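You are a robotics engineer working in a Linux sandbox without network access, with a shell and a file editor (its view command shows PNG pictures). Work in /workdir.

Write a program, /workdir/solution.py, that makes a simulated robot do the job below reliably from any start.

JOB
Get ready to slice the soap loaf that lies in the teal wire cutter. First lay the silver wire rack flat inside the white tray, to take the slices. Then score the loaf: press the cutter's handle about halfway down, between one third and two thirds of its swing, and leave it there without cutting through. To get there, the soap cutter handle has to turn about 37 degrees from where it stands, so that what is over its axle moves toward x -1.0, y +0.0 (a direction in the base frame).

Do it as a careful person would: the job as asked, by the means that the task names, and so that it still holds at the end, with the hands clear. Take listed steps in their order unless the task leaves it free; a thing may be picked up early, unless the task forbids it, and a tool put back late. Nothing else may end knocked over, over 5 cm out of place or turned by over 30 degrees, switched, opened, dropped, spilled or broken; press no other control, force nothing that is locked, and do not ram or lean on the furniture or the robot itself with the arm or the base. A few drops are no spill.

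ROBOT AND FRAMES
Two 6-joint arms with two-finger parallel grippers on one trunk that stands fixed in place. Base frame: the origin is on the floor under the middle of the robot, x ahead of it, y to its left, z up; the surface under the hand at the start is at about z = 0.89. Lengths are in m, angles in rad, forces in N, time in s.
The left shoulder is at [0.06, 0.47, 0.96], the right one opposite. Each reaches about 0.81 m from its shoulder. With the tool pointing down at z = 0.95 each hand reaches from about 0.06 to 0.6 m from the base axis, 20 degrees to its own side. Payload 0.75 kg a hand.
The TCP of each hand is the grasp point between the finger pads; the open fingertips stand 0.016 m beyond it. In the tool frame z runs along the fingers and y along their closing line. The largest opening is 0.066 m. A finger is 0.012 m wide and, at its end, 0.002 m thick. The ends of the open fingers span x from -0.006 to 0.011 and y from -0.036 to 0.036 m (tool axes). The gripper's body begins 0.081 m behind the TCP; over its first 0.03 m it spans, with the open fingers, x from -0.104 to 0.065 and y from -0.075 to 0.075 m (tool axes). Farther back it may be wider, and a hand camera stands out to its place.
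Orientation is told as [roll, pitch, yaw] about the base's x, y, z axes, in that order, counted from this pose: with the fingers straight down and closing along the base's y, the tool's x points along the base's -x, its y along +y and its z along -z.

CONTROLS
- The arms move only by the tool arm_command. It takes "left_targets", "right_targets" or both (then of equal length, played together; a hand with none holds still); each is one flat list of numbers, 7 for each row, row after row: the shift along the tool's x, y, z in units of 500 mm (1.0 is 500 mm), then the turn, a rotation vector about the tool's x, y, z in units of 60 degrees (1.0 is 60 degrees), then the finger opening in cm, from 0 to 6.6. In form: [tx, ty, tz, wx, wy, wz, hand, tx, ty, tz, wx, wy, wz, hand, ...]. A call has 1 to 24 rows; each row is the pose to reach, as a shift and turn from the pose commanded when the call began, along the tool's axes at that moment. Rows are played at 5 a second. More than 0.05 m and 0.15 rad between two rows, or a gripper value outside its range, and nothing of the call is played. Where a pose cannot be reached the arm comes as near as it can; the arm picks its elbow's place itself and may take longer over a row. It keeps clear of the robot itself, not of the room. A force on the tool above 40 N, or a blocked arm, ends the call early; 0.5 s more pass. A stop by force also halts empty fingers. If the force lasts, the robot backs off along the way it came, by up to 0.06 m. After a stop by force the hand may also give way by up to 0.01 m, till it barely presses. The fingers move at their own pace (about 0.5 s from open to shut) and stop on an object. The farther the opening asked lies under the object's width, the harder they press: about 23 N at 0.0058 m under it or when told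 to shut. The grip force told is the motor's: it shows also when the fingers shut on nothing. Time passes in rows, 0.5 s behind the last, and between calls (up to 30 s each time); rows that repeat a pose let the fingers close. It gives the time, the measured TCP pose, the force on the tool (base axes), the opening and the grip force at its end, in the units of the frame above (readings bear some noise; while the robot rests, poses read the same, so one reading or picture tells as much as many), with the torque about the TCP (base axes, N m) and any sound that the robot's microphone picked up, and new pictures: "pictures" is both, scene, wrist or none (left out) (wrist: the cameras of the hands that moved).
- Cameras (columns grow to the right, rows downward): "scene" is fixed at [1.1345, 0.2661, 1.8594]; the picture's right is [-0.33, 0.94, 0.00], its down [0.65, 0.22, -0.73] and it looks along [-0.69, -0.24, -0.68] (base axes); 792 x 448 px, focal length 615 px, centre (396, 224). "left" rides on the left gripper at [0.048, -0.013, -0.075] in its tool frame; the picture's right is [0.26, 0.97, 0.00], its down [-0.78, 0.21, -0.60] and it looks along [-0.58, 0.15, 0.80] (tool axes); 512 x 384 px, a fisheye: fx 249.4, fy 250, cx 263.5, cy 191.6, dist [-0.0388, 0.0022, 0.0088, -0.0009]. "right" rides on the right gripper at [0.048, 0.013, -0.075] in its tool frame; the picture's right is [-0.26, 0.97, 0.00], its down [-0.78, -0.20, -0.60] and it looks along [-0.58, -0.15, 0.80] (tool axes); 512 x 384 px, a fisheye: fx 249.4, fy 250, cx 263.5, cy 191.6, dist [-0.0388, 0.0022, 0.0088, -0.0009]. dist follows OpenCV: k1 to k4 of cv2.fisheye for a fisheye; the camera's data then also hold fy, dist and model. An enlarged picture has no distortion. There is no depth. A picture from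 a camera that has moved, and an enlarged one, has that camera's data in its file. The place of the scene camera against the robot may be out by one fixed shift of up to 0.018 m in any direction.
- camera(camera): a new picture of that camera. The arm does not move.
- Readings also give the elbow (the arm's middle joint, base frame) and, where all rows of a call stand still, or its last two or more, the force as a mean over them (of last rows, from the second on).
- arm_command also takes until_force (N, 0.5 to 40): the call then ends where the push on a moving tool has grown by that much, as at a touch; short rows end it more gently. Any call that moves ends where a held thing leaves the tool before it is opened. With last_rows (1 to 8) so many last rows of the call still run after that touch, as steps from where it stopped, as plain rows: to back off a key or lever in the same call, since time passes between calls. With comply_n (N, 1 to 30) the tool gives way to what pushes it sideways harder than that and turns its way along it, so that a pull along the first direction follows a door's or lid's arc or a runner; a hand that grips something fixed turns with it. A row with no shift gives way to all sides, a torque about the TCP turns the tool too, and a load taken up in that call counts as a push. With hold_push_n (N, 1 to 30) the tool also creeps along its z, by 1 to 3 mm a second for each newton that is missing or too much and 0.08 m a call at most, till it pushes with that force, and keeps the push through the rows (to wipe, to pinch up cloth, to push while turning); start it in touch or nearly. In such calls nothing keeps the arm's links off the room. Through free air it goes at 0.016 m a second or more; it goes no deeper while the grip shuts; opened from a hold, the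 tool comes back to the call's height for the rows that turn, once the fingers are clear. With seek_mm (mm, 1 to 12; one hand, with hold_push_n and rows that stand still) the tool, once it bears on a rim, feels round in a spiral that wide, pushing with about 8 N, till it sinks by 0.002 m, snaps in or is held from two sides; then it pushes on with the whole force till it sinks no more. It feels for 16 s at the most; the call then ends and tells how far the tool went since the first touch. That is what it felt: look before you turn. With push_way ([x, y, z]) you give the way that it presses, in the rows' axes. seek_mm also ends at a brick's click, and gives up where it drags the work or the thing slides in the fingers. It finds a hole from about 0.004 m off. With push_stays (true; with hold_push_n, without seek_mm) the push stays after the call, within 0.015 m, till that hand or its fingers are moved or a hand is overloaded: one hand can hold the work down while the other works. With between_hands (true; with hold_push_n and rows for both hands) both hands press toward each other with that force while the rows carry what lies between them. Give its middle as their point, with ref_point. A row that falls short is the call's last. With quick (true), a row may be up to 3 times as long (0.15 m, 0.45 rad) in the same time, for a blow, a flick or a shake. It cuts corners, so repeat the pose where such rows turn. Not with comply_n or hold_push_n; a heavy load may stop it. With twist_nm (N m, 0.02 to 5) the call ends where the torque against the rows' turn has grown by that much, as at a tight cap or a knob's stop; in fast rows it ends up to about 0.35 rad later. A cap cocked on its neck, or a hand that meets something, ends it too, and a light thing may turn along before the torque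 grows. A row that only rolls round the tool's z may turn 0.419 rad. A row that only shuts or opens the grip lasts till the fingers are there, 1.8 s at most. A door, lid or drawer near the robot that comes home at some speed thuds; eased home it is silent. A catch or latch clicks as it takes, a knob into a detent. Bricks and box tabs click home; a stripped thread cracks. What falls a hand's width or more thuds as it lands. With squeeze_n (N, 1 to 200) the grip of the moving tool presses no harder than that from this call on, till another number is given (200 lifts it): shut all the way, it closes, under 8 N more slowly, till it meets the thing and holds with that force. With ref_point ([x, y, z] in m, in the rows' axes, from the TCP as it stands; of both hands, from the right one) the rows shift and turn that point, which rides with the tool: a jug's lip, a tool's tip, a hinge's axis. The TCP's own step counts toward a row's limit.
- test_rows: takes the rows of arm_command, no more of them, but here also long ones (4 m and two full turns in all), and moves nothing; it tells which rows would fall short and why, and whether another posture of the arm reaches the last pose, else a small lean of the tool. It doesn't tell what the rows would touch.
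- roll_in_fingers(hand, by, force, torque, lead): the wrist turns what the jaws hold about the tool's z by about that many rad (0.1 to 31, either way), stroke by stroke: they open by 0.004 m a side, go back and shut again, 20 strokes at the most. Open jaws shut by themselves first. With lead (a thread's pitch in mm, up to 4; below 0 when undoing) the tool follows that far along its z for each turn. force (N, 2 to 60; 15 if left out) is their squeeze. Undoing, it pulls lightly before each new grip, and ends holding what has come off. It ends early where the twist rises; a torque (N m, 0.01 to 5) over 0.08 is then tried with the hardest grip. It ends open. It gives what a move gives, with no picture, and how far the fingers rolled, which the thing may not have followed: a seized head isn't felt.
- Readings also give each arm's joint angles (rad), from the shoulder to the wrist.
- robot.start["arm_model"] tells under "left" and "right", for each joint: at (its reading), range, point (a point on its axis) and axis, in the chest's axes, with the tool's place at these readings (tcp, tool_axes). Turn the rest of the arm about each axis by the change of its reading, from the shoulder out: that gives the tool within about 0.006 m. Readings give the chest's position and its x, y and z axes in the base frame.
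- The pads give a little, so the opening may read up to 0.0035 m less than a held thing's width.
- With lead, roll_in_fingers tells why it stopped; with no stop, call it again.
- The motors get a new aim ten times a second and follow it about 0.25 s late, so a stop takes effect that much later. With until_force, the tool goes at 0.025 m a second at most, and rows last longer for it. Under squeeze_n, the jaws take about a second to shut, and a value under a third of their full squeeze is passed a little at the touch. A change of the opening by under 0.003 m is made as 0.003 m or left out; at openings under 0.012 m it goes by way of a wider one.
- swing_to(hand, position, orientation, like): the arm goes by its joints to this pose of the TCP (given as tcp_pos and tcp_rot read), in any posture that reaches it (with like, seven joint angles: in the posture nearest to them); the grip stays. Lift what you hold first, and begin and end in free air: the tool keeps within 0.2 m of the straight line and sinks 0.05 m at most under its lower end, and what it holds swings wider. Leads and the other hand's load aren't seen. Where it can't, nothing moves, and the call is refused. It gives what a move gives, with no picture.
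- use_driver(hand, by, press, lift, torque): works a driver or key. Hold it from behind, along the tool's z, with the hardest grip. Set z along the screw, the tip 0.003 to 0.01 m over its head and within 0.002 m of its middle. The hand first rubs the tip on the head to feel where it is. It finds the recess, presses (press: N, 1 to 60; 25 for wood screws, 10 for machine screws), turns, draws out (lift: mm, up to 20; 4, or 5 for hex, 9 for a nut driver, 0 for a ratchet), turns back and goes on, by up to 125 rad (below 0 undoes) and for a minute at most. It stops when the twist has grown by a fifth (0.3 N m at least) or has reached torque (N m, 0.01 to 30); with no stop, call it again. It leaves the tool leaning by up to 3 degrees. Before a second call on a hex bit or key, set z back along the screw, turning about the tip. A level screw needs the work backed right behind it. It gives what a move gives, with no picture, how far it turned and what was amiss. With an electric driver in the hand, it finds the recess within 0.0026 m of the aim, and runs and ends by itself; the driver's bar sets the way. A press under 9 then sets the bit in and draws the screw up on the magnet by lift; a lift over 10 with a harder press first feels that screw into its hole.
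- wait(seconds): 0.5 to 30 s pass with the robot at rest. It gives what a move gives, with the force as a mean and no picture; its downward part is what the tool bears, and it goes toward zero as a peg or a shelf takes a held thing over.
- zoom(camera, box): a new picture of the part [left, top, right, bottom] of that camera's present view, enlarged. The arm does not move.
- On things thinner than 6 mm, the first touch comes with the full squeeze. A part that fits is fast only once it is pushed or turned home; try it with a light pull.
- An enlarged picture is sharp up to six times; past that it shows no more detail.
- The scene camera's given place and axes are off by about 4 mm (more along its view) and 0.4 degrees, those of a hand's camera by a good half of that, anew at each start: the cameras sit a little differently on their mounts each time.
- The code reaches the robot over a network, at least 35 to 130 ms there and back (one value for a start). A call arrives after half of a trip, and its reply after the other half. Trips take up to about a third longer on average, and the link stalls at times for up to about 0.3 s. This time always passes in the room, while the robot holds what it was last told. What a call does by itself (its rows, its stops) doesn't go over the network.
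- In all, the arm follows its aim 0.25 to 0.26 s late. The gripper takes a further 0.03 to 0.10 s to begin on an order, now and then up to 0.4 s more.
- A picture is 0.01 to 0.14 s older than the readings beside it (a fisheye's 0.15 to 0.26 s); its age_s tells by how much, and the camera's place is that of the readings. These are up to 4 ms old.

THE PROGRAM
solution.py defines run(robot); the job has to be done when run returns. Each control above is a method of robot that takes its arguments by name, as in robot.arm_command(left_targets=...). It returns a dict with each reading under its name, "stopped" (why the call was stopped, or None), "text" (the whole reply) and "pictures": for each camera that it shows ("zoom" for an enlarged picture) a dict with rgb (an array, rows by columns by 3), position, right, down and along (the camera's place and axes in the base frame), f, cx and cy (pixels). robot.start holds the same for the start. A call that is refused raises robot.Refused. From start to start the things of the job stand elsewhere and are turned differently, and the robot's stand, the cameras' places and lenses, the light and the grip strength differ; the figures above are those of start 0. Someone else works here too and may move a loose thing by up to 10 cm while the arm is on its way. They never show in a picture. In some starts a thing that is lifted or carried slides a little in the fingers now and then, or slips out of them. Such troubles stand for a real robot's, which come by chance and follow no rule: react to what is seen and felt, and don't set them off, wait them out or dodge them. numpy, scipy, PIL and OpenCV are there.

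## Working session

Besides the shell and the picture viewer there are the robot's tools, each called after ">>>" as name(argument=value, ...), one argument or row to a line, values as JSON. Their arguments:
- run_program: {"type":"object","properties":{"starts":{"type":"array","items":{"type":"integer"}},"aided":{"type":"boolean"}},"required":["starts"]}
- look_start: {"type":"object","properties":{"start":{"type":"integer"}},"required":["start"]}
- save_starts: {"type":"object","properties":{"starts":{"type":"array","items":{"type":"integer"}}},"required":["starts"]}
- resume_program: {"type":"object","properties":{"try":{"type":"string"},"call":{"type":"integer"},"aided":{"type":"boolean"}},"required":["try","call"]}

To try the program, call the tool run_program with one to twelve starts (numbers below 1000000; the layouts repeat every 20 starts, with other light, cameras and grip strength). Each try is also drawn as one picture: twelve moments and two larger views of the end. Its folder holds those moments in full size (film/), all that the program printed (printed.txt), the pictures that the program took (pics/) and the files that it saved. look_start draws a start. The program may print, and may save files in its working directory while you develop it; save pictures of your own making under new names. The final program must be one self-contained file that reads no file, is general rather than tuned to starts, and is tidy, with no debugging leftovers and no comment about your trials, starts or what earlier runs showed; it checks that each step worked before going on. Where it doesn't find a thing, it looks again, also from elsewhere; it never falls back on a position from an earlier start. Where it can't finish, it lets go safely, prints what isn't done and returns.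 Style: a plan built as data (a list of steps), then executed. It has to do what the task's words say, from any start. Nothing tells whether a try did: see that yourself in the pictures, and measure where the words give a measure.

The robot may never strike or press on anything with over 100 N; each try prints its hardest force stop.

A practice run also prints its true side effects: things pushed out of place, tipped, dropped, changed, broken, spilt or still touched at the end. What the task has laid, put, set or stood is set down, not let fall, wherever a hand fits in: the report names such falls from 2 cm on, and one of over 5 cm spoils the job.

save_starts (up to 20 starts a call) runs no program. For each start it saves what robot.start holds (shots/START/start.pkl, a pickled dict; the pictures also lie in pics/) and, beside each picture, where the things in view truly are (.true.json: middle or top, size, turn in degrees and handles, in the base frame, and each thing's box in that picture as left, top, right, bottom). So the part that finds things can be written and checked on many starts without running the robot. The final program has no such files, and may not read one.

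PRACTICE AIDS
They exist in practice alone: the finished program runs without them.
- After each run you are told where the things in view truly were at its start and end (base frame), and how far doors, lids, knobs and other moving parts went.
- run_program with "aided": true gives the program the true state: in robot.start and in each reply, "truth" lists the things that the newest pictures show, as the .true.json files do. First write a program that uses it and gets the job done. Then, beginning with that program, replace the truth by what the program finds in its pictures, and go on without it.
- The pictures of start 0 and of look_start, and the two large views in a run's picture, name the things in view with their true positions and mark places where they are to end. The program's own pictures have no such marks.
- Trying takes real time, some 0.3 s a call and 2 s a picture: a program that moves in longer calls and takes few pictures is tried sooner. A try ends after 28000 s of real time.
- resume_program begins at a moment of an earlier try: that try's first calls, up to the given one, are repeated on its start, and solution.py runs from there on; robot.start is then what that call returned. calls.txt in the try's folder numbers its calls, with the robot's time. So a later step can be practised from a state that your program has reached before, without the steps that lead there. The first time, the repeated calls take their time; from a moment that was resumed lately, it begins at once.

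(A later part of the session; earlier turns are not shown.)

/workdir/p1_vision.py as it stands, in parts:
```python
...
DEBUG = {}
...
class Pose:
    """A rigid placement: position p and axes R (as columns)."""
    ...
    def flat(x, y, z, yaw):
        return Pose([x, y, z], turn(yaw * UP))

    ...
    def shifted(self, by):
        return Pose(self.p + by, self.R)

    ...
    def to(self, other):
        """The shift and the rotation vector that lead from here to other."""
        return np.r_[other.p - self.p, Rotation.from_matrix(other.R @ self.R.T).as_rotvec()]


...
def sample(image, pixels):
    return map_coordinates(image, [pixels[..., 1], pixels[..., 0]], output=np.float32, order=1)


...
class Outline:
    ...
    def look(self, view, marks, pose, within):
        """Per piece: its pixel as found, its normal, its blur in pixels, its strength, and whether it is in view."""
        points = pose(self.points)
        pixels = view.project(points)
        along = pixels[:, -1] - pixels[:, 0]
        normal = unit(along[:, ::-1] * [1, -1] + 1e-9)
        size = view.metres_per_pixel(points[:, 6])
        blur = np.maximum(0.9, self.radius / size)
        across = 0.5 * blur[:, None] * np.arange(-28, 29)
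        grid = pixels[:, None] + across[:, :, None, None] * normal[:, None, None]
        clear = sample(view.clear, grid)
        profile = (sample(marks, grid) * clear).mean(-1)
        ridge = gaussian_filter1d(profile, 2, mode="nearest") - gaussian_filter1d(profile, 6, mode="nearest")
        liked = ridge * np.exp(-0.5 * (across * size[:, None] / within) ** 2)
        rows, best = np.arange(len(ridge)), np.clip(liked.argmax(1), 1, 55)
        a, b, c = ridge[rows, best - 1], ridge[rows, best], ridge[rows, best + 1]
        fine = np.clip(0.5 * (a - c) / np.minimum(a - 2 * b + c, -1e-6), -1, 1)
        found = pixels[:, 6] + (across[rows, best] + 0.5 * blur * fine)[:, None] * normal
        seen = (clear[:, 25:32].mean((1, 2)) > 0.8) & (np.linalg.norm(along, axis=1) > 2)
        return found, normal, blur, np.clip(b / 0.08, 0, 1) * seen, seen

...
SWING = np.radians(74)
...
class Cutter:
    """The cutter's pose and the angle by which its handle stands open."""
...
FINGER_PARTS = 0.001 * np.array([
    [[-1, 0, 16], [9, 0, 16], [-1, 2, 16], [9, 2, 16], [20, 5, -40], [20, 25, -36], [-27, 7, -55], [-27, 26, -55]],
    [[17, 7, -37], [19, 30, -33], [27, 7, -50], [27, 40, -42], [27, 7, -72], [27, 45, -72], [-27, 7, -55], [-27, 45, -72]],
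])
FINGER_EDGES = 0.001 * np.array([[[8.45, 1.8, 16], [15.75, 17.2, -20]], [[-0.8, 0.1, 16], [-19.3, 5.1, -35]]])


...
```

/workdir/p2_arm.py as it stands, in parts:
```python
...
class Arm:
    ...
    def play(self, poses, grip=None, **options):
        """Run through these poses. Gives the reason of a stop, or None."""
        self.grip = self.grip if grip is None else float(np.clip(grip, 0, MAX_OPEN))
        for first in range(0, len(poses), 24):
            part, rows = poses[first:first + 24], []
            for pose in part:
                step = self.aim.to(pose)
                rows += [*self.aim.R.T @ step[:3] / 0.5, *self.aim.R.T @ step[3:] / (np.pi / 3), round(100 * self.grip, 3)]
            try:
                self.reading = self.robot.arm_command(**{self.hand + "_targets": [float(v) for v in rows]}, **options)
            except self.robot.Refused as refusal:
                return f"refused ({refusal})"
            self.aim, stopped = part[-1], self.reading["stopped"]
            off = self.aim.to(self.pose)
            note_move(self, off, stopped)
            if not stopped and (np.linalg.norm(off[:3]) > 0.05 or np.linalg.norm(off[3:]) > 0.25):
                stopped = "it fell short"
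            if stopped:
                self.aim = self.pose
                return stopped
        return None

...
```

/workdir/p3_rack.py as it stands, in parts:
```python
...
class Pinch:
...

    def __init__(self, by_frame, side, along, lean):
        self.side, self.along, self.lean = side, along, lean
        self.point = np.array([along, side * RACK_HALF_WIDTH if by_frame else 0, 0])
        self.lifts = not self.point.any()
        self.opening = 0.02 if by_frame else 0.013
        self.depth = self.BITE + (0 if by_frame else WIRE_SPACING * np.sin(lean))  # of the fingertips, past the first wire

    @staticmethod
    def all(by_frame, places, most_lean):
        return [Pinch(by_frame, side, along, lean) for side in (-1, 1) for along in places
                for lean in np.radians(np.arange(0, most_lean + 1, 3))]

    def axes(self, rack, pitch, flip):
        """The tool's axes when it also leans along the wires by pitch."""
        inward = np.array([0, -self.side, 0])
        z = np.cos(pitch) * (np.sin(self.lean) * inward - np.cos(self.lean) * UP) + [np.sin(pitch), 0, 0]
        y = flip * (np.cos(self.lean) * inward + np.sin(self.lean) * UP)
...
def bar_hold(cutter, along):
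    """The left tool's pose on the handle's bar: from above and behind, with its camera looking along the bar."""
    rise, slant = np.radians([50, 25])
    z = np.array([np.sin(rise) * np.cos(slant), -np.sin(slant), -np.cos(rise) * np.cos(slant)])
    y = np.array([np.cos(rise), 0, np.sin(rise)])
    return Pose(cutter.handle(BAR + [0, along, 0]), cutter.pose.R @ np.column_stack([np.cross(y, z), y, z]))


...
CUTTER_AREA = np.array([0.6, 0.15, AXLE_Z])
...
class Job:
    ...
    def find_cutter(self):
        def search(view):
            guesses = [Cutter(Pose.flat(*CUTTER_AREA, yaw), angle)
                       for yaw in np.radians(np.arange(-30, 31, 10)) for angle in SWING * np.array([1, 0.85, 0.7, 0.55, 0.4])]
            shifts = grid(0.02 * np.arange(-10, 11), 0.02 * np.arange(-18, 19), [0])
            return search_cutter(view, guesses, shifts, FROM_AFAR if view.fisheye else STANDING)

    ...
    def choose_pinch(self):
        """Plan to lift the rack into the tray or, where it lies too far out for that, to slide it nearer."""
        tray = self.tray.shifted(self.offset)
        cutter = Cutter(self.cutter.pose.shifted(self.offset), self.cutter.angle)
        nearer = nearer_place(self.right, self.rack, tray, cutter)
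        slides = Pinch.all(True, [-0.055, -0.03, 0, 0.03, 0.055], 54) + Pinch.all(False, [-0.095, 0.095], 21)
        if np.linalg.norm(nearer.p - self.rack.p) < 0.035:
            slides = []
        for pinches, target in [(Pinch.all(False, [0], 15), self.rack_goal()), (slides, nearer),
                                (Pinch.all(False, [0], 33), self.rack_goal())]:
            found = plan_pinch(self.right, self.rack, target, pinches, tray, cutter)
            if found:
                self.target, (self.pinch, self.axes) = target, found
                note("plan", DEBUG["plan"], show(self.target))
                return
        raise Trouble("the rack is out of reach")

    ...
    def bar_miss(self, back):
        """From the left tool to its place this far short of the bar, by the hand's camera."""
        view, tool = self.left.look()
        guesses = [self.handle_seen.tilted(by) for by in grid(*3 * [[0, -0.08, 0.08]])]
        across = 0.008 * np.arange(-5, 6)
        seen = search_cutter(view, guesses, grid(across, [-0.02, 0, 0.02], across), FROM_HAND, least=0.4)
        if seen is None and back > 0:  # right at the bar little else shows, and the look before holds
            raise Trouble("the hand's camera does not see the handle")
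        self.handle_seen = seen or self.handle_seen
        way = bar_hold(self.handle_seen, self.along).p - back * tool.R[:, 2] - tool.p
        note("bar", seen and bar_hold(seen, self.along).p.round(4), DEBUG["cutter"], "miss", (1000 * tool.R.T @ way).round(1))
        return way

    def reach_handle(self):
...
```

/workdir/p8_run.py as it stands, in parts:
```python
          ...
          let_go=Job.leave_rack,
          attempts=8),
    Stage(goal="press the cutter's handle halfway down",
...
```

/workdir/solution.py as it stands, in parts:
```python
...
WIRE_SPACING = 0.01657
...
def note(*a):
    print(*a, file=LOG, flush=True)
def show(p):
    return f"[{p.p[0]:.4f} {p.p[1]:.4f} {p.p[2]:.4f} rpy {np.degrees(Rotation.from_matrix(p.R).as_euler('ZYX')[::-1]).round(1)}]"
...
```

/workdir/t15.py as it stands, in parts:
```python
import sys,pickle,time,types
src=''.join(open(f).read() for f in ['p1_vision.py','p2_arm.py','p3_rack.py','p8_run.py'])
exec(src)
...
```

```bash
cd /workdir && python summ.py 023; grep "lookout\|^cutter\|^tray\|rack in scene" runs/023_start14/log.txt | cut -c1-150; grep -A40 "== reach_handle" runs/023_start14/log.txt | cut -c1-200
```

```text
023_start14 rim0.195 
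   [True,-1,0,-6,9,-1] n=3 w=0.0017 bite=7.5 off[-15,-18,-2] z: 30 34 35 35 34 h32 h7 h5 h2 h-5 rim-0.037 
   H 0.51 0.64 0.52 80.7/0.0172 F40 49.3/0.0137 F40 47.2/0.0137 F40 45.5/0.0137 F40 44.2/0.0137 F40 !!the handle does not come down end  32.0 (0.52, 0.9)
lookout cutter True
cutter [0.5833 0.1100 0.9161 rpy [ 2.3  1.3 -3.3]] 74.9 (0.49, 0.75)
lookout tray True
tray [0.3621 -0.3509 0.9110 rpy [ 0.   0.  95.5]] [0.3839 -0.3212 0.9110 rpy [-0.  -0.  95.4]] ([6.5, 6.2, 7.9, 9.9], 1.0, 0.96, 0.0, 1.57)
lookout rack True
rack in scene [0.5974 -0.2543 0.9112 rpy [  -2.2   -2.8 -102.9]] (58.2, 74, 10.6, 11) beyond rim 0.195
lookout cutter True
cutter [0.5963 0.1276 0.9224 rpy [-0.3 -3.4 -4. ]] 80.7 (0.46, 0.68)
lookout tray True
tray [0.3765 -0.3325 0.9110 rpy [ 0.   0.  95.5]] [0.3871 -0.3202 0.9110 rpy [ 0.  -0.  93.6]] ([9.5, 6.2, 14.3, 13.5], 0.94, 0.74, 0.0, 1.61)
rack in scene [0.3837 -0.3207 0.9143 rpy [  1.1   1.2 -89.2]] (115.0, 118, 19.9, 22) beyond rim -0.037
lookout cutter True
cutter [0.5953 0.1280 0.9227 rpy [-0.1 -3.5 -3.9]] 80.7 (0.47, 0.7)
lookout cutter True
cutter [0.6331 0.1228 0.9127 rpy [ 1.6 -1.8 -0.6]] 32.0 (0.52, 0.9)
== reach_handle
  l t=111.8 aim [0.536 0.239 1.236] off [-1. -2. -3.] [ 1.  0. -0.] d=0.528 F=[-16.   6.  -9.] w=0.0659 
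bar [0.6076 0.1457 1.1732] (0.51, 0.88) miss [-32.6  -0.2  70.2]
  l t=115.3 aim [0.571 0.178 1.205] off [-1. -1. -2.] [1. 0. 0.] d=0.549 F=[-17.  10. -12.] w=0.0659 
bar [0.6047 0.1492 1.178 ] (0.64, 0.91) miss [-0.6  1.7 -5.7]
  l t=118.4 aim [0.603 0.156 1.182] off [-1.  1. -5.] [1. 1. 0.] d=0.566 F=[-20.  12. -11.] w=0.05 
== grip_handle
bar [0.6041 0.1481 1.1786] (0.52, 0.92) miss [-3.4  1.5 -1.4]
  l t=120.7 aim [0.602 0.156 1.185] off [ 1.  1. -5.] [1. 0. 0.] d=0.566 F=[-21.  12. -14.] w=0.05 
  l t=122.3 aim [0.602 0.156 1.185] off [ 1.  1. -6.] [1. 0. 0.] d=0.566 F=[-22.  12.  -9.] w=0.0172 
== press_handle
angle 80.7 0.0172
  l t=126.4 aim [0.417 0.169 1.112] off [ 55. -11.  32.] [-0. -1. -0.] d=0.396 F=[-11.   8.  -6.] w=0.0137 stopped in row 18 (left hand): the force on the tool passed its limit at 40 N (the readings a
angle 49.3 0.0137
  l t=127.6 aim [0.418 0.169 1.113] off [ 46. -10.  26.] [-0. -0. -0.] d=0.396 F=[-8.  5. -5.] w=0.0137 stopped in row 4 (left hand): the force on the tool passed its limit at 40 N (the readings are f
angle 47.2 0.0137
  l t=128.9 aim [0.418 0.169 1.113] off [ 40. -10.  22.] [-0. -1. -0.] d=0.394 F=[-3.  2. -1.] w=0.0137 stopped in row 4 (left hand): the force on the tool passed its limit at 40 N (the readings are f
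angle 45.5 0.0137
  l t=130.0 aim [0.418 0.169 1.113] off [36. -9. 19.] [-0. -0. -0.] d=0.392 F=[-10.   7.  -4.] w=0.0137 stopped in row 3 (left hand): the force on the tool passed its limit at 40 N (the readings are f
angle 44.2 0.0137
  l t=131.2 aim [0.418 0.169 1.113] off [31. -8. 15.] [-0. -0. -0.] d=0.391 F=[-4.  4. -4.] w=0.0137 stopped in row 4 (left hand): the force on the tool passed its limit at 40 N (the readings are from
TROUBLE the handle does not come down
  l t=132.2 aim [0.448 0.161 1.132] off [ 0.  0. -4.] [ 1.  0. -0.] d=0.424 F=[-4.  3. -6.] w=0.0137 
  l t=134.3 aim [0.448 0.161 1.132] off [ 0.  0. -4.] [1. 0. 0.] d=0.424 F=[-3.  2. -4.] w=0.0563 
  l t=136.8 aim [0.385 0.205 1.189] off [ 3. -3. -2.] [0. 0. 0.] d=0.413 F=[10. -8.  4.] w=0.0563 
  l t=140.8 aim [0.3   0.471 1.193] off [-2.  1.  0.] [-1. -0. -0.] d=0.496 F=[-10.  -1. -15.] w=0.0563 
  l t=143.8 aim [0.4   0.321 1.193] off [1. 3. 5.] [-0. -0.  0.] d=0.571 F=[-16.   6. -16.] w=0.0659 
lookout cutter True
  l t=147.3 aim [0.3   0.471 1.193] off [ 7.  1. -2.] [-1.  0.  0.] d=0.496 F=[13. -1. 12.] w=0.0659 
cutter [0.6331 0.1228 0.9127 rpy [ 1.6 -1.8 -0.6]] 32.0 (0.52, 0.9)
```

```bash
cd /workdir && python - <<'E'
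s=open('p1_vision.py').read()
s=s.replace('''        grid = pixels[:, None] + across[:, :, None, None] * normal[:, None, None]
        clear = sample(view.clear, grid)
        profile = (sample(marks, grid) * clear).mean(-1)''','''        spots = pixels[:, None] + across[:, :, None, None] * normal[:, None, None]
        clear = sample(view.clear, spots)
        profile = (sample(marks, spots) * clear).mean(-1)''')
open('p1_vision.py','w').write(s)
s=open('p3_rack.py').read()
s=s.replace('''        way = bar_hold(self.handle_seen, self.along).p - back * tool.R[:, 2] - tool.p
        note("bar", seen and bar_hold(seen, self.along).p.round(4), DEBUG["cutter"], "miss", (1000 * tool.R.T @ way).round(1))
        return way
''','''        note("bar", seen and bar_hold(seen, self.along).p.round(4), DEBUG["cutter"])
        return bar_hold(self.handle_seen, self.along).p - back * tool.R[:, 2] - tool.p
''')
open('p3_rack.py','w').write(s)
E
sed -i 's/attempts=8/attempts=10/' p8_run.py
cat > final.py <<'E'
import re
src=''.join(open(f).read() for f in ['p1_vision.py','p2_arm.py','p3_rack.py','p8_run.py'])
lines=[l for l in src.split('\n') if not re.match(r'\s*(note\(|note_move\(|DEBUG)',l)]
out='\n'.join(lines)
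assert 'DEBUG' not in out and 'note' not in out and 'show(' not in out and 'open(' not in out
compile(out,'solution.py','exec')
open('solution.py','w').write(out)
print(len(lines),'lines; longest',max(map(len,lines)))
E
python final.py; python -m pyflakes solution.py 2>&1 | head; awk 'length>125{print FILENAME": "FNR": "length}' solution.py
```

```text
1173 lines; longest 126
python3.13: No module named pyflakes
solution.py: 822: 126
```

```bash
cd /workdir && python - <<'E'
s=open('p3_rack.py').read()
s=s.replace('''        self.depth = self.BITE + (0 if by_frame else WIRE_SPACING * np.sin(lean))  # of the fingertips, past the first wire
''','''        # how far the fingertips pass the first wire that they meet
        self.depth = self.BITE + (0 if by_frame else WIRE_SPACING * np.sin(lean))
''')
s=s.replace('''    @staticmethod
    def all(by_frame, places, most_lean):''','''    @staticmethod
    def choices(by_frame, places, most_lean):''').replace("Pinch.all(","Pinch.choices(")
open('p3_rack.py','w').write(s)
E
python final.py; awk 'length>120{print FNR": "$0}' solution.py; python - <<'E'
import ast,re,collections
src=open('/workdir/solution.py').read(); t=ast.parse(src)
names=collections.Counter(re.findall(r'\w+',src))
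for n in ast.walk(t):
    if isinstance(n,(ast.FunctionDef,ast.ClassDef)) and names[n.name]<2: print('unused def',n.name)
    if isinstance(n,ast.Name) and isinstance(n.ctx,ast.Store) and names[n.id]<2: print('unused',n.id)
    if isinstance(n,ast.FunctionDef):
        st={m.id for m in ast.walk(n) if isinstance(m,ast.Name) and isinstance(m.ctx,ast.Store)}
        ld={m.id for m in ast.walk(n) if isinstance(m,ast.Name) and isinstance(m.ctx,ast.Load)}
        if st-ld-{'_'}: print(n.name,st-ld)
E
```

```text
1174 lines; longest 126
364:     """The tray's pose near one of these guesses, or None: its sides show, with white inside them rather than outside."""
474:             total -= np.linalg.solve(slope.T @ (weight[:, None] * slope) + firm, slope.T @ (weight * gaps) + firm @ total)
489:     [[17, 7, -37], [19, 30, -33], [27, 7, -50], [27, 40, -42], [27, 7, -72], [27, 45, -72], [-27, 7, -55], [-27, 45, -72]],
603:                 rows += [*self.aim.R.T @ step[:3] / 0.5, *self.aim.R.T @ step[3:] / (np.pi / 3), round(100 * self.grip, 3)]
823:                        for yaw in np.radians(np.arange(-30, 31, 10)) for angle in SWING * np.array([1, 0.85, 0.7, 0.55, 0.4])]
956:                 self.held = held.shifted(-(slid @ held.R[:, 0]) * held.R[:, 0])  # bare wires do not show a shift along them
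unused def run
unused def __call__
unused def __matmul__
```

```bash
cd /workdir && python - <<'E'
def sub(f,a,b):
    s=open(f).read(); assert s.count(a)==1,(f,a); open(f,'w').write(s.replace(a,b))
sub('p1_vision.py','''"""The tray's pose near one of these guesses, or None: its sides show, with white inside them rather than outside."""''','''"""The tray's pose near one of these guesses, or None: its sides show, and the white lies inside them."""''')
sub('p1_vision.py','''            total -= np.linalg.solve(slope.T @ (weight[:, None] * slope) + firm, slope.T @ (weight * gaps) + firm @ total)
''','''            total -= np.linalg.solve(slope.T @ (weight[:, None] * slope) + firm,
                                     slope.T @ (weight * gaps) + firm @ total)
''')
sub('p1_vision.py','''    [[-1, 0, 16], [9, 0, 16], [-1, 2, 16], [9, 2, 16], [20, 5, -40], [20, 25, -36], [-27, 7, -55], [-27, 26, -55]],
    [[17, 7, -37], [19, 30, -33], [27, 7, -50], [27, 40, -42], [27, 7, -72], [27, 45, -72], [-27, 7, -55], [-27, 45, -72]],
''','''    [[-1, 0, 16], [9, 0, 16], [-1, 2, 16], [9, 2, 16],
     [20, 5, -40], [20, 25, -36], [-27, 7, -55], [-27, 26, -55]],
    [[17, 7, -37], [19, 30, -33], [27, 7, -50], [27, 40, -42],
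     [27, 7, -72], [27, 45, -72], [-27, 7, -55], [-27, 45, -72]],
''')
sub('p2_arm.py','''                step = self.aim.to(pose)
                rows += [*self.aim.R.T @ step[:3] / 0.5, *self.aim.R.T @ step[3:] / (np.pi / 3), round(100 * self.grip, 3)]
''','''                shift, rotvec = self.aim.to(pose).reshape(2, 3) @ self.aim.R
                rows += [*shift / 0.5, *rotvec / (np.pi / 3), round(100 * self.grip, 3)]
''')
sub('p3_rack.py','''            guesses = [Cutter(Pose.flat(*CUTTER_AREA, yaw), angle)
                       for yaw in np.radians(np.arange(-30, 31, 10)) for angle in SWING * np.array([1, 0.85, 0.7, 0.55, 0.4])]
''','''            guesses = [Cutter(Pose.flat(*CUTTER_AREA, yaw), share * SWING)
                       for yaw in np.radians(np.arange(-30, 31, 10)) for share in (1, 0.85, 0.7, 0.55, 0.4)]
''')
sub('p3_rack.py','''                self.held = held.shifted(-(slid @ held.R[:, 0]) * held.R[:, 0])  # bare wires do not show a shift along them
''','''                wire = held.R[:, 0]  # bare wires do not show a shift along them
                self.held = held.shifted(-(slid @ wire) * wire)
''')
E
python final.py && sed -n '/^# -* the job/,$p' solution.py | sed -n '1,60p'
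```

```text
1178 lines; longest 120
# ---------------------------------------------------------------- the job

WORK_AREA = np.array([0.52, -0.25, 0.0])
CUTTER_AREA = np.array([0.6, 0.15, AXLE_Z])
LOOKOUTS = np.array([[0.1, 0.15, 0], [0.0, 0.2, 0], [0.05, 0.29, 0]])  # ahead of and inward from the parked hand


class Job:
    """What the robot knows of the things, and the steps that it can take.

    The tray and the cutter are kept as the scene camera has them, the rack as the right arm has it.
    """

    def __init__(self, robot):
        self.robot = robot
        self.left, self.right = Arm(robot, "left"), Arm(robot, "right")
        self.overview = self.cutter = self.tray = self.rack = None
        self.offset = np.zeros(3)  # from the scene camera's frame to the right arm's
        self.pinch = self.axes = self.target = self.held = None
        self.along = self.handle_seen = None

    # ------------------------------------------------------------ looking

    def scene(self):
        self.overview = View(self.robot.camera(camera="scene")["pictures"]["scene"])

    def close_up(self, middle, radius):
        """An enlarged scene picture of the level disc round middle."""
        ring = middle + radius * np.array([[np.cos(a), np.sin(a), 0] for a in np.arange(0, 6.28, 0.4)])
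        pixels, size = self.overview.project(ring), self.overview.rgb.shape[1::-1]
        low = np.clip(pixels.min(0), 0, np.subtract(size, 60))
        high = np.clip(pixels.max(0), low + 60, size)
        return View(self.robot.zoom(camera="scene", box=[int(v) for v in (*low, *high)])["pictures"]["zoom"])

    def find(self, name, search, arm, middle):
        """Search the scene picture, then enlarged parts of it, then this hand's pictures from several places."""
        found = search(self.overview)
        for shift in ([0, 0, 0], [0.12, -0.12, 0], [0.12, 0.12, 0]):
            found = found or search(self.close_up(middle + shift, 0.3))
        if found:
            return found
        try:
            for lookout in LOOKOUTS:
                arm.go(arm.park.shifted(lookout * [1, -np.sign(arm.shoulder[1]), 1]), grip=MAX_OPEN)
                view, _ = arm.look()
                view.pose = view.pose.shifted(-self.offset)
                found = search(view)
                if found:
                    return found
        finally:
            arm.withdraw(arm.park)
        raise Trouble(f"the {name} is not to be seen")

    def find_cutter(self):
        def search(view):
            guesses = [Cutter(Pose.flat(*CUTTER_AREA, yaw), share * SWING)
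                       for yaw in np.radians(np.arange(-30, 31, 10)) for share in (1, 0.85, 0.7, 0.55, 0.4)]
            shifts = grid(0.02 * np.arange(-10, 11), 0.02 * np.arange(-18, 19), [0])
            return search_cutter(view, guesses, shifts, FROM_AFAR if view.fisheye else STANDING)
```

>>> run_program(
  starts=[100,101,105,111,116,104],
)

```text
start 100: the program ran to its end; ended at 211 s after 108 calls; force stops 0; side effects: none; picture: runs/024_start100/film.png
truly, at the start (base frame, m): wire drying rack middle [0.649, -0.273, 0.901], turned -99.0 degrees; white drying tray top [0.39, -0.25, 0.894], turned 90.0 degrees; soap cutter handle middle [0.636, 0.15, 1.049], turned to 74.0 degrees (shut 0.0, open 74.0); alcohol spray bottle trigger middle [0.38, -0.559, 1.07], turned to -0.0 degrees (shut 0.0, open 20.0); alcohol spray bottle middle [0.38, -0.59, 1.002], turned -90.0 degrees; soap loaf middle [0.442, 0.554, 0.939], turned -166.0 degrees; soap loaf middle [0.471, 0.461, 0.939], turned -166.0 degrees; tenth wire peg middle [0.559, 0.27, 1.138], turned to -0.0 degrees (shut 0.0, open 360.0); drying tray middle [0.39, -0.25, 0.901], turned 90.0 degrees; seventh wire peg middle [0.559, 0.184, 1.138], turned to -0.0 degrees (shut 0.0, open 360.0); scrap tub middle [0.4, 0.79, 0.93], turned 93.0 degrees; soap loaf middle [0.519, 0.153, 0.954], turned 90.0 degrees; fourth wire peg middle [0.559, 0.098, 1.138], turned to -0.0 degrees (shut 0.0, open 360.0)
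truly, at the end (base frame, m): wire drying rack middle [0.395, -0.257, 0.905], turned -92.0 degrees; white drying tray top [0.39, -0.25, 0.894], turned 90.0 degrees; soap cutter handle middle [0.56, 0.15, 1.048], turned to 38.4 degrees (shut 0.0, open 74.0); alcohol spray bottle trigger middle [0.38, -0.559, 1.07], turned to -0.0 degrees (shut 0.0, open 20.0); alcohol spray bottle middle [0.38, -0.59, 1.002], turned -90.0 degrees; tenth wire peg middle [0.446, 0.27, 1.076], turned to -0.0 degrees (shut 0.0, open 360.0); ninth wire peg middle [0.446, 0.241, 1.076], turned to 0.0 degrees (shut 0.0, open 360.0); soap loaf middle [0.442, 0.554, 0.939], turned -166.0 degrees; soap loaf middle [0.471, 0.461, 0.939], turned -166.0 degrees; eighth wire peg middle [0.446, 0.213, 1.076], turned to -0.0 degrees (shut 0.0, open 360.0); seventh wire peg middle [0.446, 0.184, 1.076], turned to -0.0 degrees (shut 0.0, open 360.0); sixth wire peg middle [0.446, 0.155, 1.076], turned to 0.0 degrees (shut 0.0, open 360.0); drying tray middle [0.39, -0.25, 0.901], turned 90.0 degrees; fourth wire peg middle [0.446, 0.098, 1.076], turned to -0.0 degrees (shut 0.0, open 360.0); scrap tub middle [0.4, 0.79, 0.93], turned 93.0 degrees; third wire peg middle [0.446, 0.07, 1.076], turned to -0.0 degrees (shut 0.0, open 360.0)
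truly, parts that move: soap cutter handle turns from 0 (shut) to 74 (open) degrees: 74 at the start, 38.2 to 74.5 on the way, 38.4 at the end; alcohol spray bottle trigger turns from 0 (shut) to 20 (open) degrees: -0 at the start, -0 to -0 on the way, -0 at the end; tenth wire peg turns from 0 (shut) to 360 (open) degrees: -0 at the start, -0 to -0 on the way, -0 at the end; seventh wire peg turns from 0 (shut) to 360 (open) degrees: -0 at the start, -0 to -0 on the way, -0 at the end; fourth wire peg turns from 0 (shut) to 360 (open) degrees: -0 at the start, -0 to -0 on the way, -0 at the end; first wire peg turns from 0 (shut) to 360 (open) degrees: 0 at the start, 0 to 0 on the way, 0 at the end; second wire peg turns from 0 (shut) to 360 (open) degrees: -0 at the start, -0 to -0 on the way, -0 at the end; third wire peg turns from 0 (shut) to 360 (open) degrees: -0 at the start, -0 to -0 on the way, -0 at the end
Trouble: the rack has moved
Done: lay the wire rack flat inside the tray
Done: press the cutter's handle halfway down

start 101: the program ran to its end; ended at 157 s after 84 calls; force stops 1, the hardest at 40 N; side effects: none; picture: runs/024_start101/film.png
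truly, at the start (base frame, m): wire drying rack middle [0.697, -0.253, 0.901], turned -92.0 degrees; white drying tray top [0.39, -0.3, 0.894], turned 90.0 degrees; soap cutter handle middle [0.636, 0.1, 1.049], turned to 74.0 degrees (shut 0.0, open 74.0); alcohol spray bottle trigger middle [0.38, -0.609, 1.07], turned to -0.0 degrees (shut 0.0, open 20.0); soap loaf middle [0.442, 0.504, 0.939], turned -166.0 degrees; alcohol spray bottle middle [0.38, -0.64, 1.002], turned -90.0 degrees; soap loaf middle [0.471, 0.411, 0.939], turned -166.0 degrees; drying tray middle [0.39, -0.3, 0.901], turned 90.0 degrees; scrap tub middle [0.4, 0.74, 0.93], turned 93.0 degrees
truly, at the end (base frame, m): wire drying rack middle [0.391, -0.3, 0.905], turned -92.0 degrees; white drying tray top [0.39, -0.3, 0.894], turned 90.0 degrees; soap cutter handle middle [0.562, 0.1, 1.048], turned to 39.2 degrees (shut 0.0, open 74.0); alcohol spray bottle trigger middle [0.38, -0.609, 1.07], turned to -0.0 degrees (shut 0.0, open 20.0); alcohol spray bottle middle [0.38, -0.64, 1.002], turned -90.0 degrees; soap loaf middle [0.442, 0.504, 0.939], turned -166.0 degrees; tenth wire peg middle [0.448, 0.22, 1.078], turned to -0.0 degrees (shut 0.0, open 360.0); soap loaf middle [0.471, 0.411, 0.939], turned -166.0 degrees; ninth wire peg middle [0.448, 0.191, 1.078], turned to 0.0 degrees (shut 0.0, open 360.0); drying tray middle [0.39, -0.3, 0.901], turned 90.0 degrees; eighth wire peg middle [0.448, 0.163, 1.078], turned to -0.0 degrees (shut 0.0, open 360.0); seventh wire peg middle [0.448, 0.134, 1.078], turned to -0.0 degrees (shut 0.0, open 360.0); scrap tub middle [0.4, 0.74, 0.93], turned 93.0 degrees; sixth wire peg middle [0.448, 0.106, 1.078], turned to 0.0 degrees (shut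 0.0, open 360.0)
truly, parts that move: soap cutter handle turns from 0 (shut) to 74 (open) degrees: 74 at the start, 39.2 to 74.6 on the way, 39.2 at the end; alcohol spray bottle trigger turns from 0 (shut) to 20 (open) degrees: -0 at the start, -0 to -0 on the way, -0 at the end; first wire peg turns from 0 (shut) to 360 (open) degrees: 0 at the start, 0 to 0 on the way, 0 at the end; kitchen scale tare button slides from 0 (shut) to 2 (open) mm: -0 at the start, -0 to -0 on the way, -0 at the end; fifth wire peg turns from 0 (shut) to 360 (open) degrees: 0 at the start, 0 to 0 on the way, 0 at the end; tenth wire peg turns from 0 (shut) to 360 (open) degrees: -0 at the start, -0 to -0 on the way, -0 at the end; eleventh wire peg turns from 0 (shut) to 360 (open) degrees: -0 at the start, -0 to -0 on the way, -0 at the end; ninth wire peg turns from 0 (shut) to 360 (open) degrees: 0 at the start, 0 to 0 on the way, 0 at the end
Done: lay the wire rack flat inside the tray
Done: press the cutter's handle halfway down

start 105: the program ran to its end; ended at 158 s after 84 calls; force stops 0; side effects: none; picture: runs/024_start105/film.png
truly, at the start (base frame, m): wire drying rack middle [0.706, -0.147, 0.901], turned -53.0 degrees; white drying tray top [0.39, -0.2, 0.894], turned 90.0 degrees; soap cutter handle middle [0.636, 0.2, 1.049], turned to 74.0 degrees (shut 0.0, open 74.0); alcohol spray bottle trigger middle [0.38, -0.509, 1.07], turned to -0.0 degrees (shut 0.0, open 20.0); alcohol spray bottle middle [0.38, -0.54, 1.002], turned -90.0 degrees; soap loaf middle [0.471, 0.511, 0.939], turned -166.0 degrees; eleventh wire peg middle [0.559, 0.348, 1.138], turned to -0.0 degrees (shut 0.0, open 360.0); soap loaf middle [0.442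, 0.604, 0.939], turned -166.0 degrees; drying tray middle [0.39, -0.2, 0.901], turned 90.0 degrees; soap loaf middle [0.519, 0.203, 0.954], turned 90.0 degrees; wire soap cutter middle [0.474, 0.2, 0.922], turned 90.0 degrees
truly, at the end (base frame, m): wire drying rack middle [0.405, -0.205, 0.905], turned -88.0 degrees; white drying tray top [0.39, -0.2, 0.894], turned 90.0 degrees; soap cutter handle middle [0.561, 0.2, 1.048], turned to 39.0 degrees (shut 0.0, open 74.0); alcohol spray bottle trigger middle [0.38, -0.509, 1.07], turned to -0.0 degrees (shut 0.0, open 20.0); tenth wire peg middle [0.448, 0.32, 1.077], turned to -0.0 degrees (shut 0.0, open 360.0); alcohol spray bottle middle [0.38, -0.54, 1.002], turned -90.0 degrees; ninth wire peg middle [0.448, 0.291, 1.077], turned to 0.0 degrees (shut 0.0, open 360.0); eighth wire peg middle [0.448, 0.263, 1.077], turned to -0.0 degrees (shut 0.0, open 360.0); seventh wire peg middle [0.448, 0.234, 1.077], turned to -0.0 degrees (shut 0.0, open 360.0); soap loaf middle [0.471, 0.511, 0.939], turned -166.0 degrees; soap loaf middle [0.442, 0.604, 0.939], turned -166.0 degrees; fourth wire peg middle [0.448, 0.148, 1.077], turned to -0.0 degrees (shut 0.0, open 360.0); third wire peg middle [0.448, 0.12, 1.077], turned to -0.0 degrees (shut 0.0, open 360.0); drying tray middle [0.39, -0.2, 0.901], turned 90.0 degrees; soap loaf middle [0.518, 0.203, 0.954], turned 90.0 degrees; second wire peg middle [0.448, 0.091, 1.077], turned to -0.0 degrees (shut 0.0, open 360.0)
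truly, parts that move: soap cutter handle turns from 0 (shut) to 74 (open) degrees: 74 at the start, 38.4 to 74.8 on the way, 39 at the end; alcohol spray bottle trigger turns from 0 (shut) to 20 (open) degrees: -0 at the start, -0 to -0 on the way, -0 at the end; eleventh wire peg turns from 0 (shut) to 360 (open) degrees: -0 at the start, -0 to -0 on the way, -0 at the end; kitchen scale tare button slides from 0 (shut) to 2 (open) mm: -0 at the start, -0 to -0 on the way, -0 at the end; first wire peg turns from 0 (shut) to 360 (open) degrees: 0 at the start, 0 to 0 on the way, 0 at the end; second wire peg turns from 0 (shut) to 360 (open) degrees: -0 at the start, -0 to -0 on the way, -0 at the end; third wire peg turns from 0 (shut) to 360 (open) degrees: -0 at the start, -0 to -0 on the way, -0 at the end; ninth wire peg turns from 0 (shut) to 360 (open) degrees: 0 at the start, 0 to 0 on the way, 0 at the end
Trouble: the right arm was stopped: stopped in row 4 (right hand): the held thing left the tool; the commanded pose is now the measured one
Done: lay the wire rack flat inside the tray
Done: press the cutter's handle halfway down

start 111: the program ran to its end; ended at 166 s after 93 calls; force stops 0; side effects: none; picture: runs/024_start111/film.png
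truly, at the start (base frame, m): wire drying rack middle [0.663, -0.086, 0.901], turned -176.0 degrees; white drying tray top [0.39, -0.2, 0.894], turned 90.0 degrees; soap cutter handle middle [0.636, 0.2, 1.049], turned to 74.0 degrees (shut 0.0, open 74.0); alcohol spray bottle trigger middle [0.38, -0.509, 1.07], turned to -0.0 degrees (shut 0.0, open 20.0); alcohol spray bottle middle [0.38, -0.54, 1.002], turned -90.0 degrees; soap loaf middle [0.471, 0.511, 0.939], turned -166.0 degrees; eleventh wire peg middle [0.559, 0.348, 1.138], turned to -0.0 degrees (shut 0.0, open 360.0); soap loaf middle [0.442, 0.604, 0.939], turned -166.0 degrees; tenth wire peg middle [0.559, 0.32, 1.138], turned to -0.0 degrees (shut 0.0, open 360.0); eighth wire peg middle [0.559, 0.263, 1.138], turned to -0.0 degrees (shut 0.0, open 360.0); seventh wire peg middle [0.559, 0.234, 1.138], turned to -0.0 degrees (shut 0.0, open 360.0); sixth wire peg middle [0.559, 0.205, 1.138], turned to 0.0 degrees (shut 0.0, open 360.0); drying tray middle [0.39, -0.2, 0.901], turned 90.0 degrees; soap loaf middle [0.519, 0.203, 0.954], turned 90.0 degrees; fourth wire peg middle [0.559, 0.148, 1.138], turned to -0.0 degrees (shut 0.0, open 360.0); wire soap cutter middle [0.474, 0.2, 0.922], turned 90.0 degrees
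truly, at the end (base frame, m): wire drying rack middle [0.391, -0.2, 0.905], turned -88.0 degrees; white drying tray top [0.39, -0.2, 0.894], turned 90.0 degrees; soap cutter handle middle [0.56, 0.2, 1.048], turned to 38.4 degrees (shut 0.0, open 74.0); alcohol spray bottle trigger middle [0.38, -0.509, 1.07], turned to -0.0 degrees (shut 0.0, open 20.0); tenth wire peg middle [0.446, 0.32, 1.076], turned to -0.0 degrees (shut 0.0, open 360.0); alcohol spray bottle middle [0.38, -0.54, 1.002], turned -90.0 degrees; ninth wire peg middle [0.446, 0.291, 1.076], turned to 0.0 degrees (shut 0.0, open 360.0); eighth wire peg middle [0.446, 0.263, 1.076], turned to -0.0 degrees (shut 0.0, open 360.0); seventh wire peg middle [0.446, 0.234, 1.076], turned to -0.0 degrees (shut 0.0, open 360.0); soap loaf middle [0.471, 0.511, 0.939], turned -166.0 degrees; soap loaf middle [0.442, 0.604, 0.939], turned -166.0 degrees; sixth wire peg middle [0.446, 0.205, 1.076], turned to 0.0 degrees (shut 0.0, open 360.0); fourth wire peg middle [0.446, 0.148, 1.076], turned to -0.0 degrees (shut 0.0, open 360.0); third wire peg middle [0.446, 0.12, 1.076], turned to -0.0 degrees (shut 0.0, open 360.0); drying tray middle [0.39, -0.2, 0.901], turned 90.0 degrees; soap loaf middle [0.518, 0.203, 0.954], turned 90.0 degrees
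truly, parts that move: soap cutter handle turns from 0 (shut) to 74 (open) degrees: 74 at the start, 38.1 to 74.5 on the way, 38.4 at the end; alcohol spray bottle trigger turns from 0 (shut) to 20 (open) degrees: -0 at the start, -0 to -0 on the way, -0 at the end; eleventh wire peg turns from 0 (shut) to 360 (open) degrees: -0 at the start, -0 to -0 on the way, -0 at the end; tenth wire peg turns from 0 (shut) to 360 (open) degrees: -0 at the start, -0 to -0 on the way, -0 at the end; eighth wire peg turns from 0 (shut) to 360 (open) degrees: -0 at the start, -0 to -0 on the way, -0 at the end; seventh wire peg turns from 0 (shut) to 360 (open) degrees: -0 at the start, -0 to -0 on the way, -0 at the end; sixth wire peg turns from 0 (shut) to 360 (open) degrees: 0 at the start, 0 to 0 on the way, 0 at the end; fourth wire peg turns from 0 (shut) to 360 (open) degrees: -0 at the start, -0 to -0 on the way, -0 at the end
Done: lay the wire rack flat inside the tray
Done: press the cutter's handle halfway down

start 116: the program ran to its end; ended at 99 s after 56 calls; force stops 0; side effects: none; picture: runs/024_start116/film.png
truly, at the start (base frame, m): wire drying rack middle [0.659, -0.358, 0.901], turned -163.0 degrees; white drying tray top [0.355, -0.321, 0.894], turned 88.0 degrees; soap cutter handle middle [0.636, 0.1, 1.049], turned to 74.0 degrees (shut 0.0, open 74.0); alcohol spray bottle trigger middle [0.38, -0.609, 1.07], turned to -0.0 degrees (shut 0.0, open 20.0); soap loaf middle [0.442, 0.504, 0.939], turned -166.0 degrees; alcohol spray bottle middle [0.38, -0.64, 1.002], turned -90.0 degrees; soap loaf middle [0.471, 0.411, 0.939], turned -166.0 degrees; drying tray middle [0.355, -0.321, 0.901], turned 88.0 degrees;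 eleventh wire peg middle [0.559, 0.248, 1.138], turned to -0.0 degrees (shut 0.0, open 360.0); tenth wire peg middle [0.559, 0.22, 1.138], turned to -0.0 degrees (shut 0.0, open 360.0); scrap tub middle [0.4, 0.74, 0.93], turned 93.0 degrees; ninth wire peg middle [0.559, 0.191, 1.138], turned to 0.0 degrees (shut 0.0, open 360.0); eighth wire peg middle [0.559, 0.163, 1.138], turned to -0.0 degrees (shut 0.0, open 360.0); seventh wire peg middle [0.559, 0.134, 1.138], turned to -0.0 degrees (shut 0.0, open 360.0); sixth wire peg middle [0.559, 0.105, 1.138], turned to 0.0 degrees (shut 0.0, open 360.0)
truly, at the end (base frame, m): wire drying rack middle [0.366, -0.328, 0.905], turned -92.0 degrees; white drying tray top [0.355, -0.321, 0.894], turned 88.0 degrees; soap cutter handle middle [0.559, 0.1, 1.048], turned to 38.2 degrees (shut 0.0, open 74.0); alcohol spray bottle trigger middle [0.38, -0.609, 1.07], turned to -0.0 degrees (shut 0.0, open 20.0); alcohol spray bottle middle [0.38, -0.64, 1.002], turned -90.0 degrees; eleventh wire peg middle [0.445, 0.248, 1.075], turned to -0.0 degrees (shut 0.0, open 360.0); tenth wire peg middle [0.445, 0.22, 1.075], turned to -0.0 degrees (shut 0.0, open 360.0); ninth wire peg middle [0.445, 0.191, 1.075], turned to 0.0 degrees (shut 0.0, open 360.0); drying tray middle [0.355, -0.321, 0.901], turned 88.0 degrees; eighth wire peg middle [0.445, 0.163, 1.075], turned to -0.0 degrees (shut 0.0, open 360.0); seventh wire peg middle [0.445, 0.134, 1.075], turned to -0.0 degrees (shut 0.0, open 360.0); sixth wire peg middle [0.445, 0.106, 1.075], turned to 0.0 degrees (shut 0.0, open 360.0); fifth wire peg middle [0.445, 0.077, 1.075], turned to 0.0 degrees (shut 0.0, open 360.0)
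truly, parts that move: soap cutter handle turns from 0 (shut) to 74 (open) degrees: 74 at the start, 38 to 74 on the way, 38.2 at the end; alcohol spray bottle trigger turns from 0 (shut) to 20 (open) degrees: -0 at the start, -0 to -0 on the way, -0 at the end; eleventh wire peg turns from 0 (shut) to 360 (open) degrees: -0 at the start, -0 to -0 on the way, -0 at the end; tenth wire peg turns from 0 (shut) to 360 (open) degrees: -0 at the start, -0 to -0 on the way, -0 at the end; ninth wire peg turns from 0 (shut) to 360 (open) degrees: 0 at the start, 0 to 0 on the way, 0 at the end; eighth wire peg turns from 0 (shut) to 360 (open) degrees: -0 at the start, -0 to -0 on the way, -0 at the end; seventh wire peg turns from 0 (shut) to 360 (open) degrees: -0 at the start, -0 to -0 on the way, -0 at the end; sixth wire peg turns from 0 (shut) to 360 (open) degrees: 0 at the start, 0 to 0 on the way, 0 at the end
Done: lay the wire rack flat inside the tray
Done: press the cutter's handle halfway down

start 104: the program ran to its end; ended at 322 s after 172 calls; force stops 0; side effects: none; picture: runs/024_start104/film.png
truly, at the start (base frame, m): wire drying rack middle [0.669, -0.308, 0.901], turned 84.0 degrees; white drying tray top [0.4, -0.337, 0.894], turned -108.0 degrees; soap cutter handle middle [0.636, 0.1, 1.049], turned to 74.0 degrees (shut 0.0, open 74.0); alcohol spray bottle trigger middle [0.38, -0.609, 1.07], turned to -0.0 degrees (shut 0.0, open 20.0); soap loaf middle [0.442, 0.504, 0.939], turned -166.0 degrees; alcohol spray bottle middle [0.38, -0.64, 1.002], turned -90.0 degrees; soap loaf middle [0.471, 0.411, 0.939], turned -166.0 degrees; drying tray middle [0.4, -0.337, 0.901], turned -108.0 degrees; scrap tub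 middle [0.4, 0.74, 0.93], turned 93.0 degrees
truly, at the end (base frame, m): wire drying rack middle [0.408, -0.341, 0.905], turned 73.0 degrees; white drying tray top [0.403, -0.337, 0.894], turned -108.0 degrees; soap cutter handle middle [0.562, 0.1, 1.048], turned to 39.2 degrees (shut 0.0, open 74.0); alcohol spray bottle trigger middle [0.38, -0.609, 1.07], turned to -0.0 degrees (shut 0.0, open 20.0); alcohol spray bottle middle [0.38, -0.64, 1.002], turned -90.0 degrees; soap loaf middle [0.442, 0.504, 0.939], turned -166.0 degrees; tenth wire peg middle [0.448, 0.22, 1.078], turned to -0.0 degrees (shut 0.0, open 360.0); soap loaf middle [0.471, 0.411, 0.939], turned -166.0 degrees; ninth wire peg middle [0.448, 0.191, 1.078], turned to 0.0 degrees (shut 0.0, open 360.0); drying tray middle [0.403, -0.337, 0.901], turned -108.0 degrees; eighth wire peg middle [0.448, 0.163, 1.078], turned to -0.0 degrees (shut 0.0, open 360.0); seventh wire peg middle [0.448, 0.134, 1.078], turned to -0.0 degrees (shut 0.0, open 360.0); scrap tub middle [0.4, 0.74, 0.93], turned 93.0 degrees; sixth wire peg middle [0.448, 0.105, 1.078], turned to 0.0 degrees (shut 0.0, open 360.0)
truly, parts that move: soap cutter handle turns from 0 (shut) to 74 (open) degrees: 74 at the start, 38.9 to 74.6 on the way, 39.2 at the end; alcohol spray bottle trigger turns from 0 (shut) to 20 (open) degrees: -0 at the start, -0 to -0 on the way, -0 at the end; first wire peg turns from 0 (shut) to 360 (open) degrees: 0 at the start, 0 to 0 on the way, 0 at the end; kitchen scale tare button slides from 0 (shut) to 2 (open) mm: -0 at the start, -0 to -0 on the way, -0 at the end; tenth wire peg turns from 0 (shut) to 360 (open) degrees: -0 at the start, -0 to -0 on the way, -0 at the end; ninth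 wire peg turns from 0 (shut) to 360 (open) degrees: 0 at the start, 0 to 0 on the way, 0 at the end; eleventh wire peg turns from 0 (shut) to 360 (open) degrees: -0 at the start, -0 to -0 on the way, -0 at the end; eighth wire peg turns from 0 (shut) to 360 (open) degrees: -0 at the start, -0 to -0 on the way, -0 at the end
Trouble: the rack has moved
Trouble: the wire is sliding out of the fingers
Trouble: the right arm was stopped: stopped in row 3 (right hand): the held thing left the tool; the commanded pose is now the measured one
Done: lay the wire rack flat inside the tray
Done: press the cutter's handle halfway down
```

View /workdir/runs/024_start104/film.png

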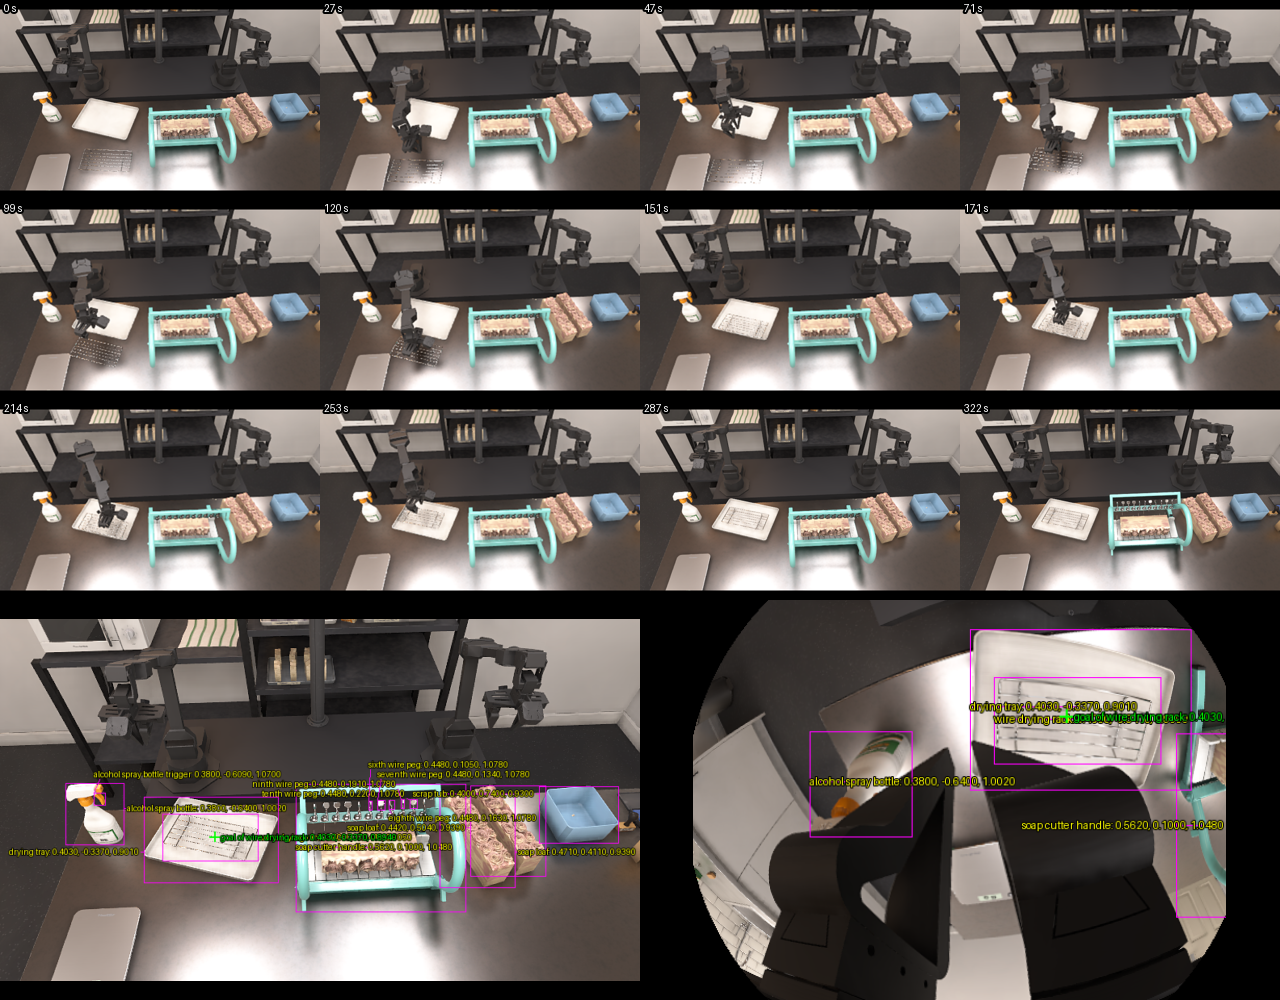

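```bash
cd /workdir && wc -l solution.py && cp solution.py /tmp/sol_before.py && python final.py && cmp solution.py /tmp/sol_before.py && echo same && ls
```

```text
1177 solution.py
1178 lines; longest 120
same
__pycache__
a.png
b.png
build.sh
carve.py
carve2.py
cutP.pkl
dump.py
dump2.py
final.py
lib.py
log.txt
m0.png
m1.png
m2.png
m3.png
mkdrop.sh
mos.py
p1_old.py
p1_old2.txt
p1_vision.py
p2_arm.py
p3_old2.txt
p3_rack.bak
p3_rack.py
p8_run.py
p9_dev.py
pics
probe_drop.py
probe_end.py
probe_handle.py
probe_look.py
runs
sagdata.py
shots
solution.py
start0
summ.py
t1.py
t10.py
t11.py
t12.py
t13.py
t14.py
t15.py
t2.py
t3.py
t4.py
t5.py
t6.py
t7.py
t8.py
t9.py
tv.py
vis.py
```

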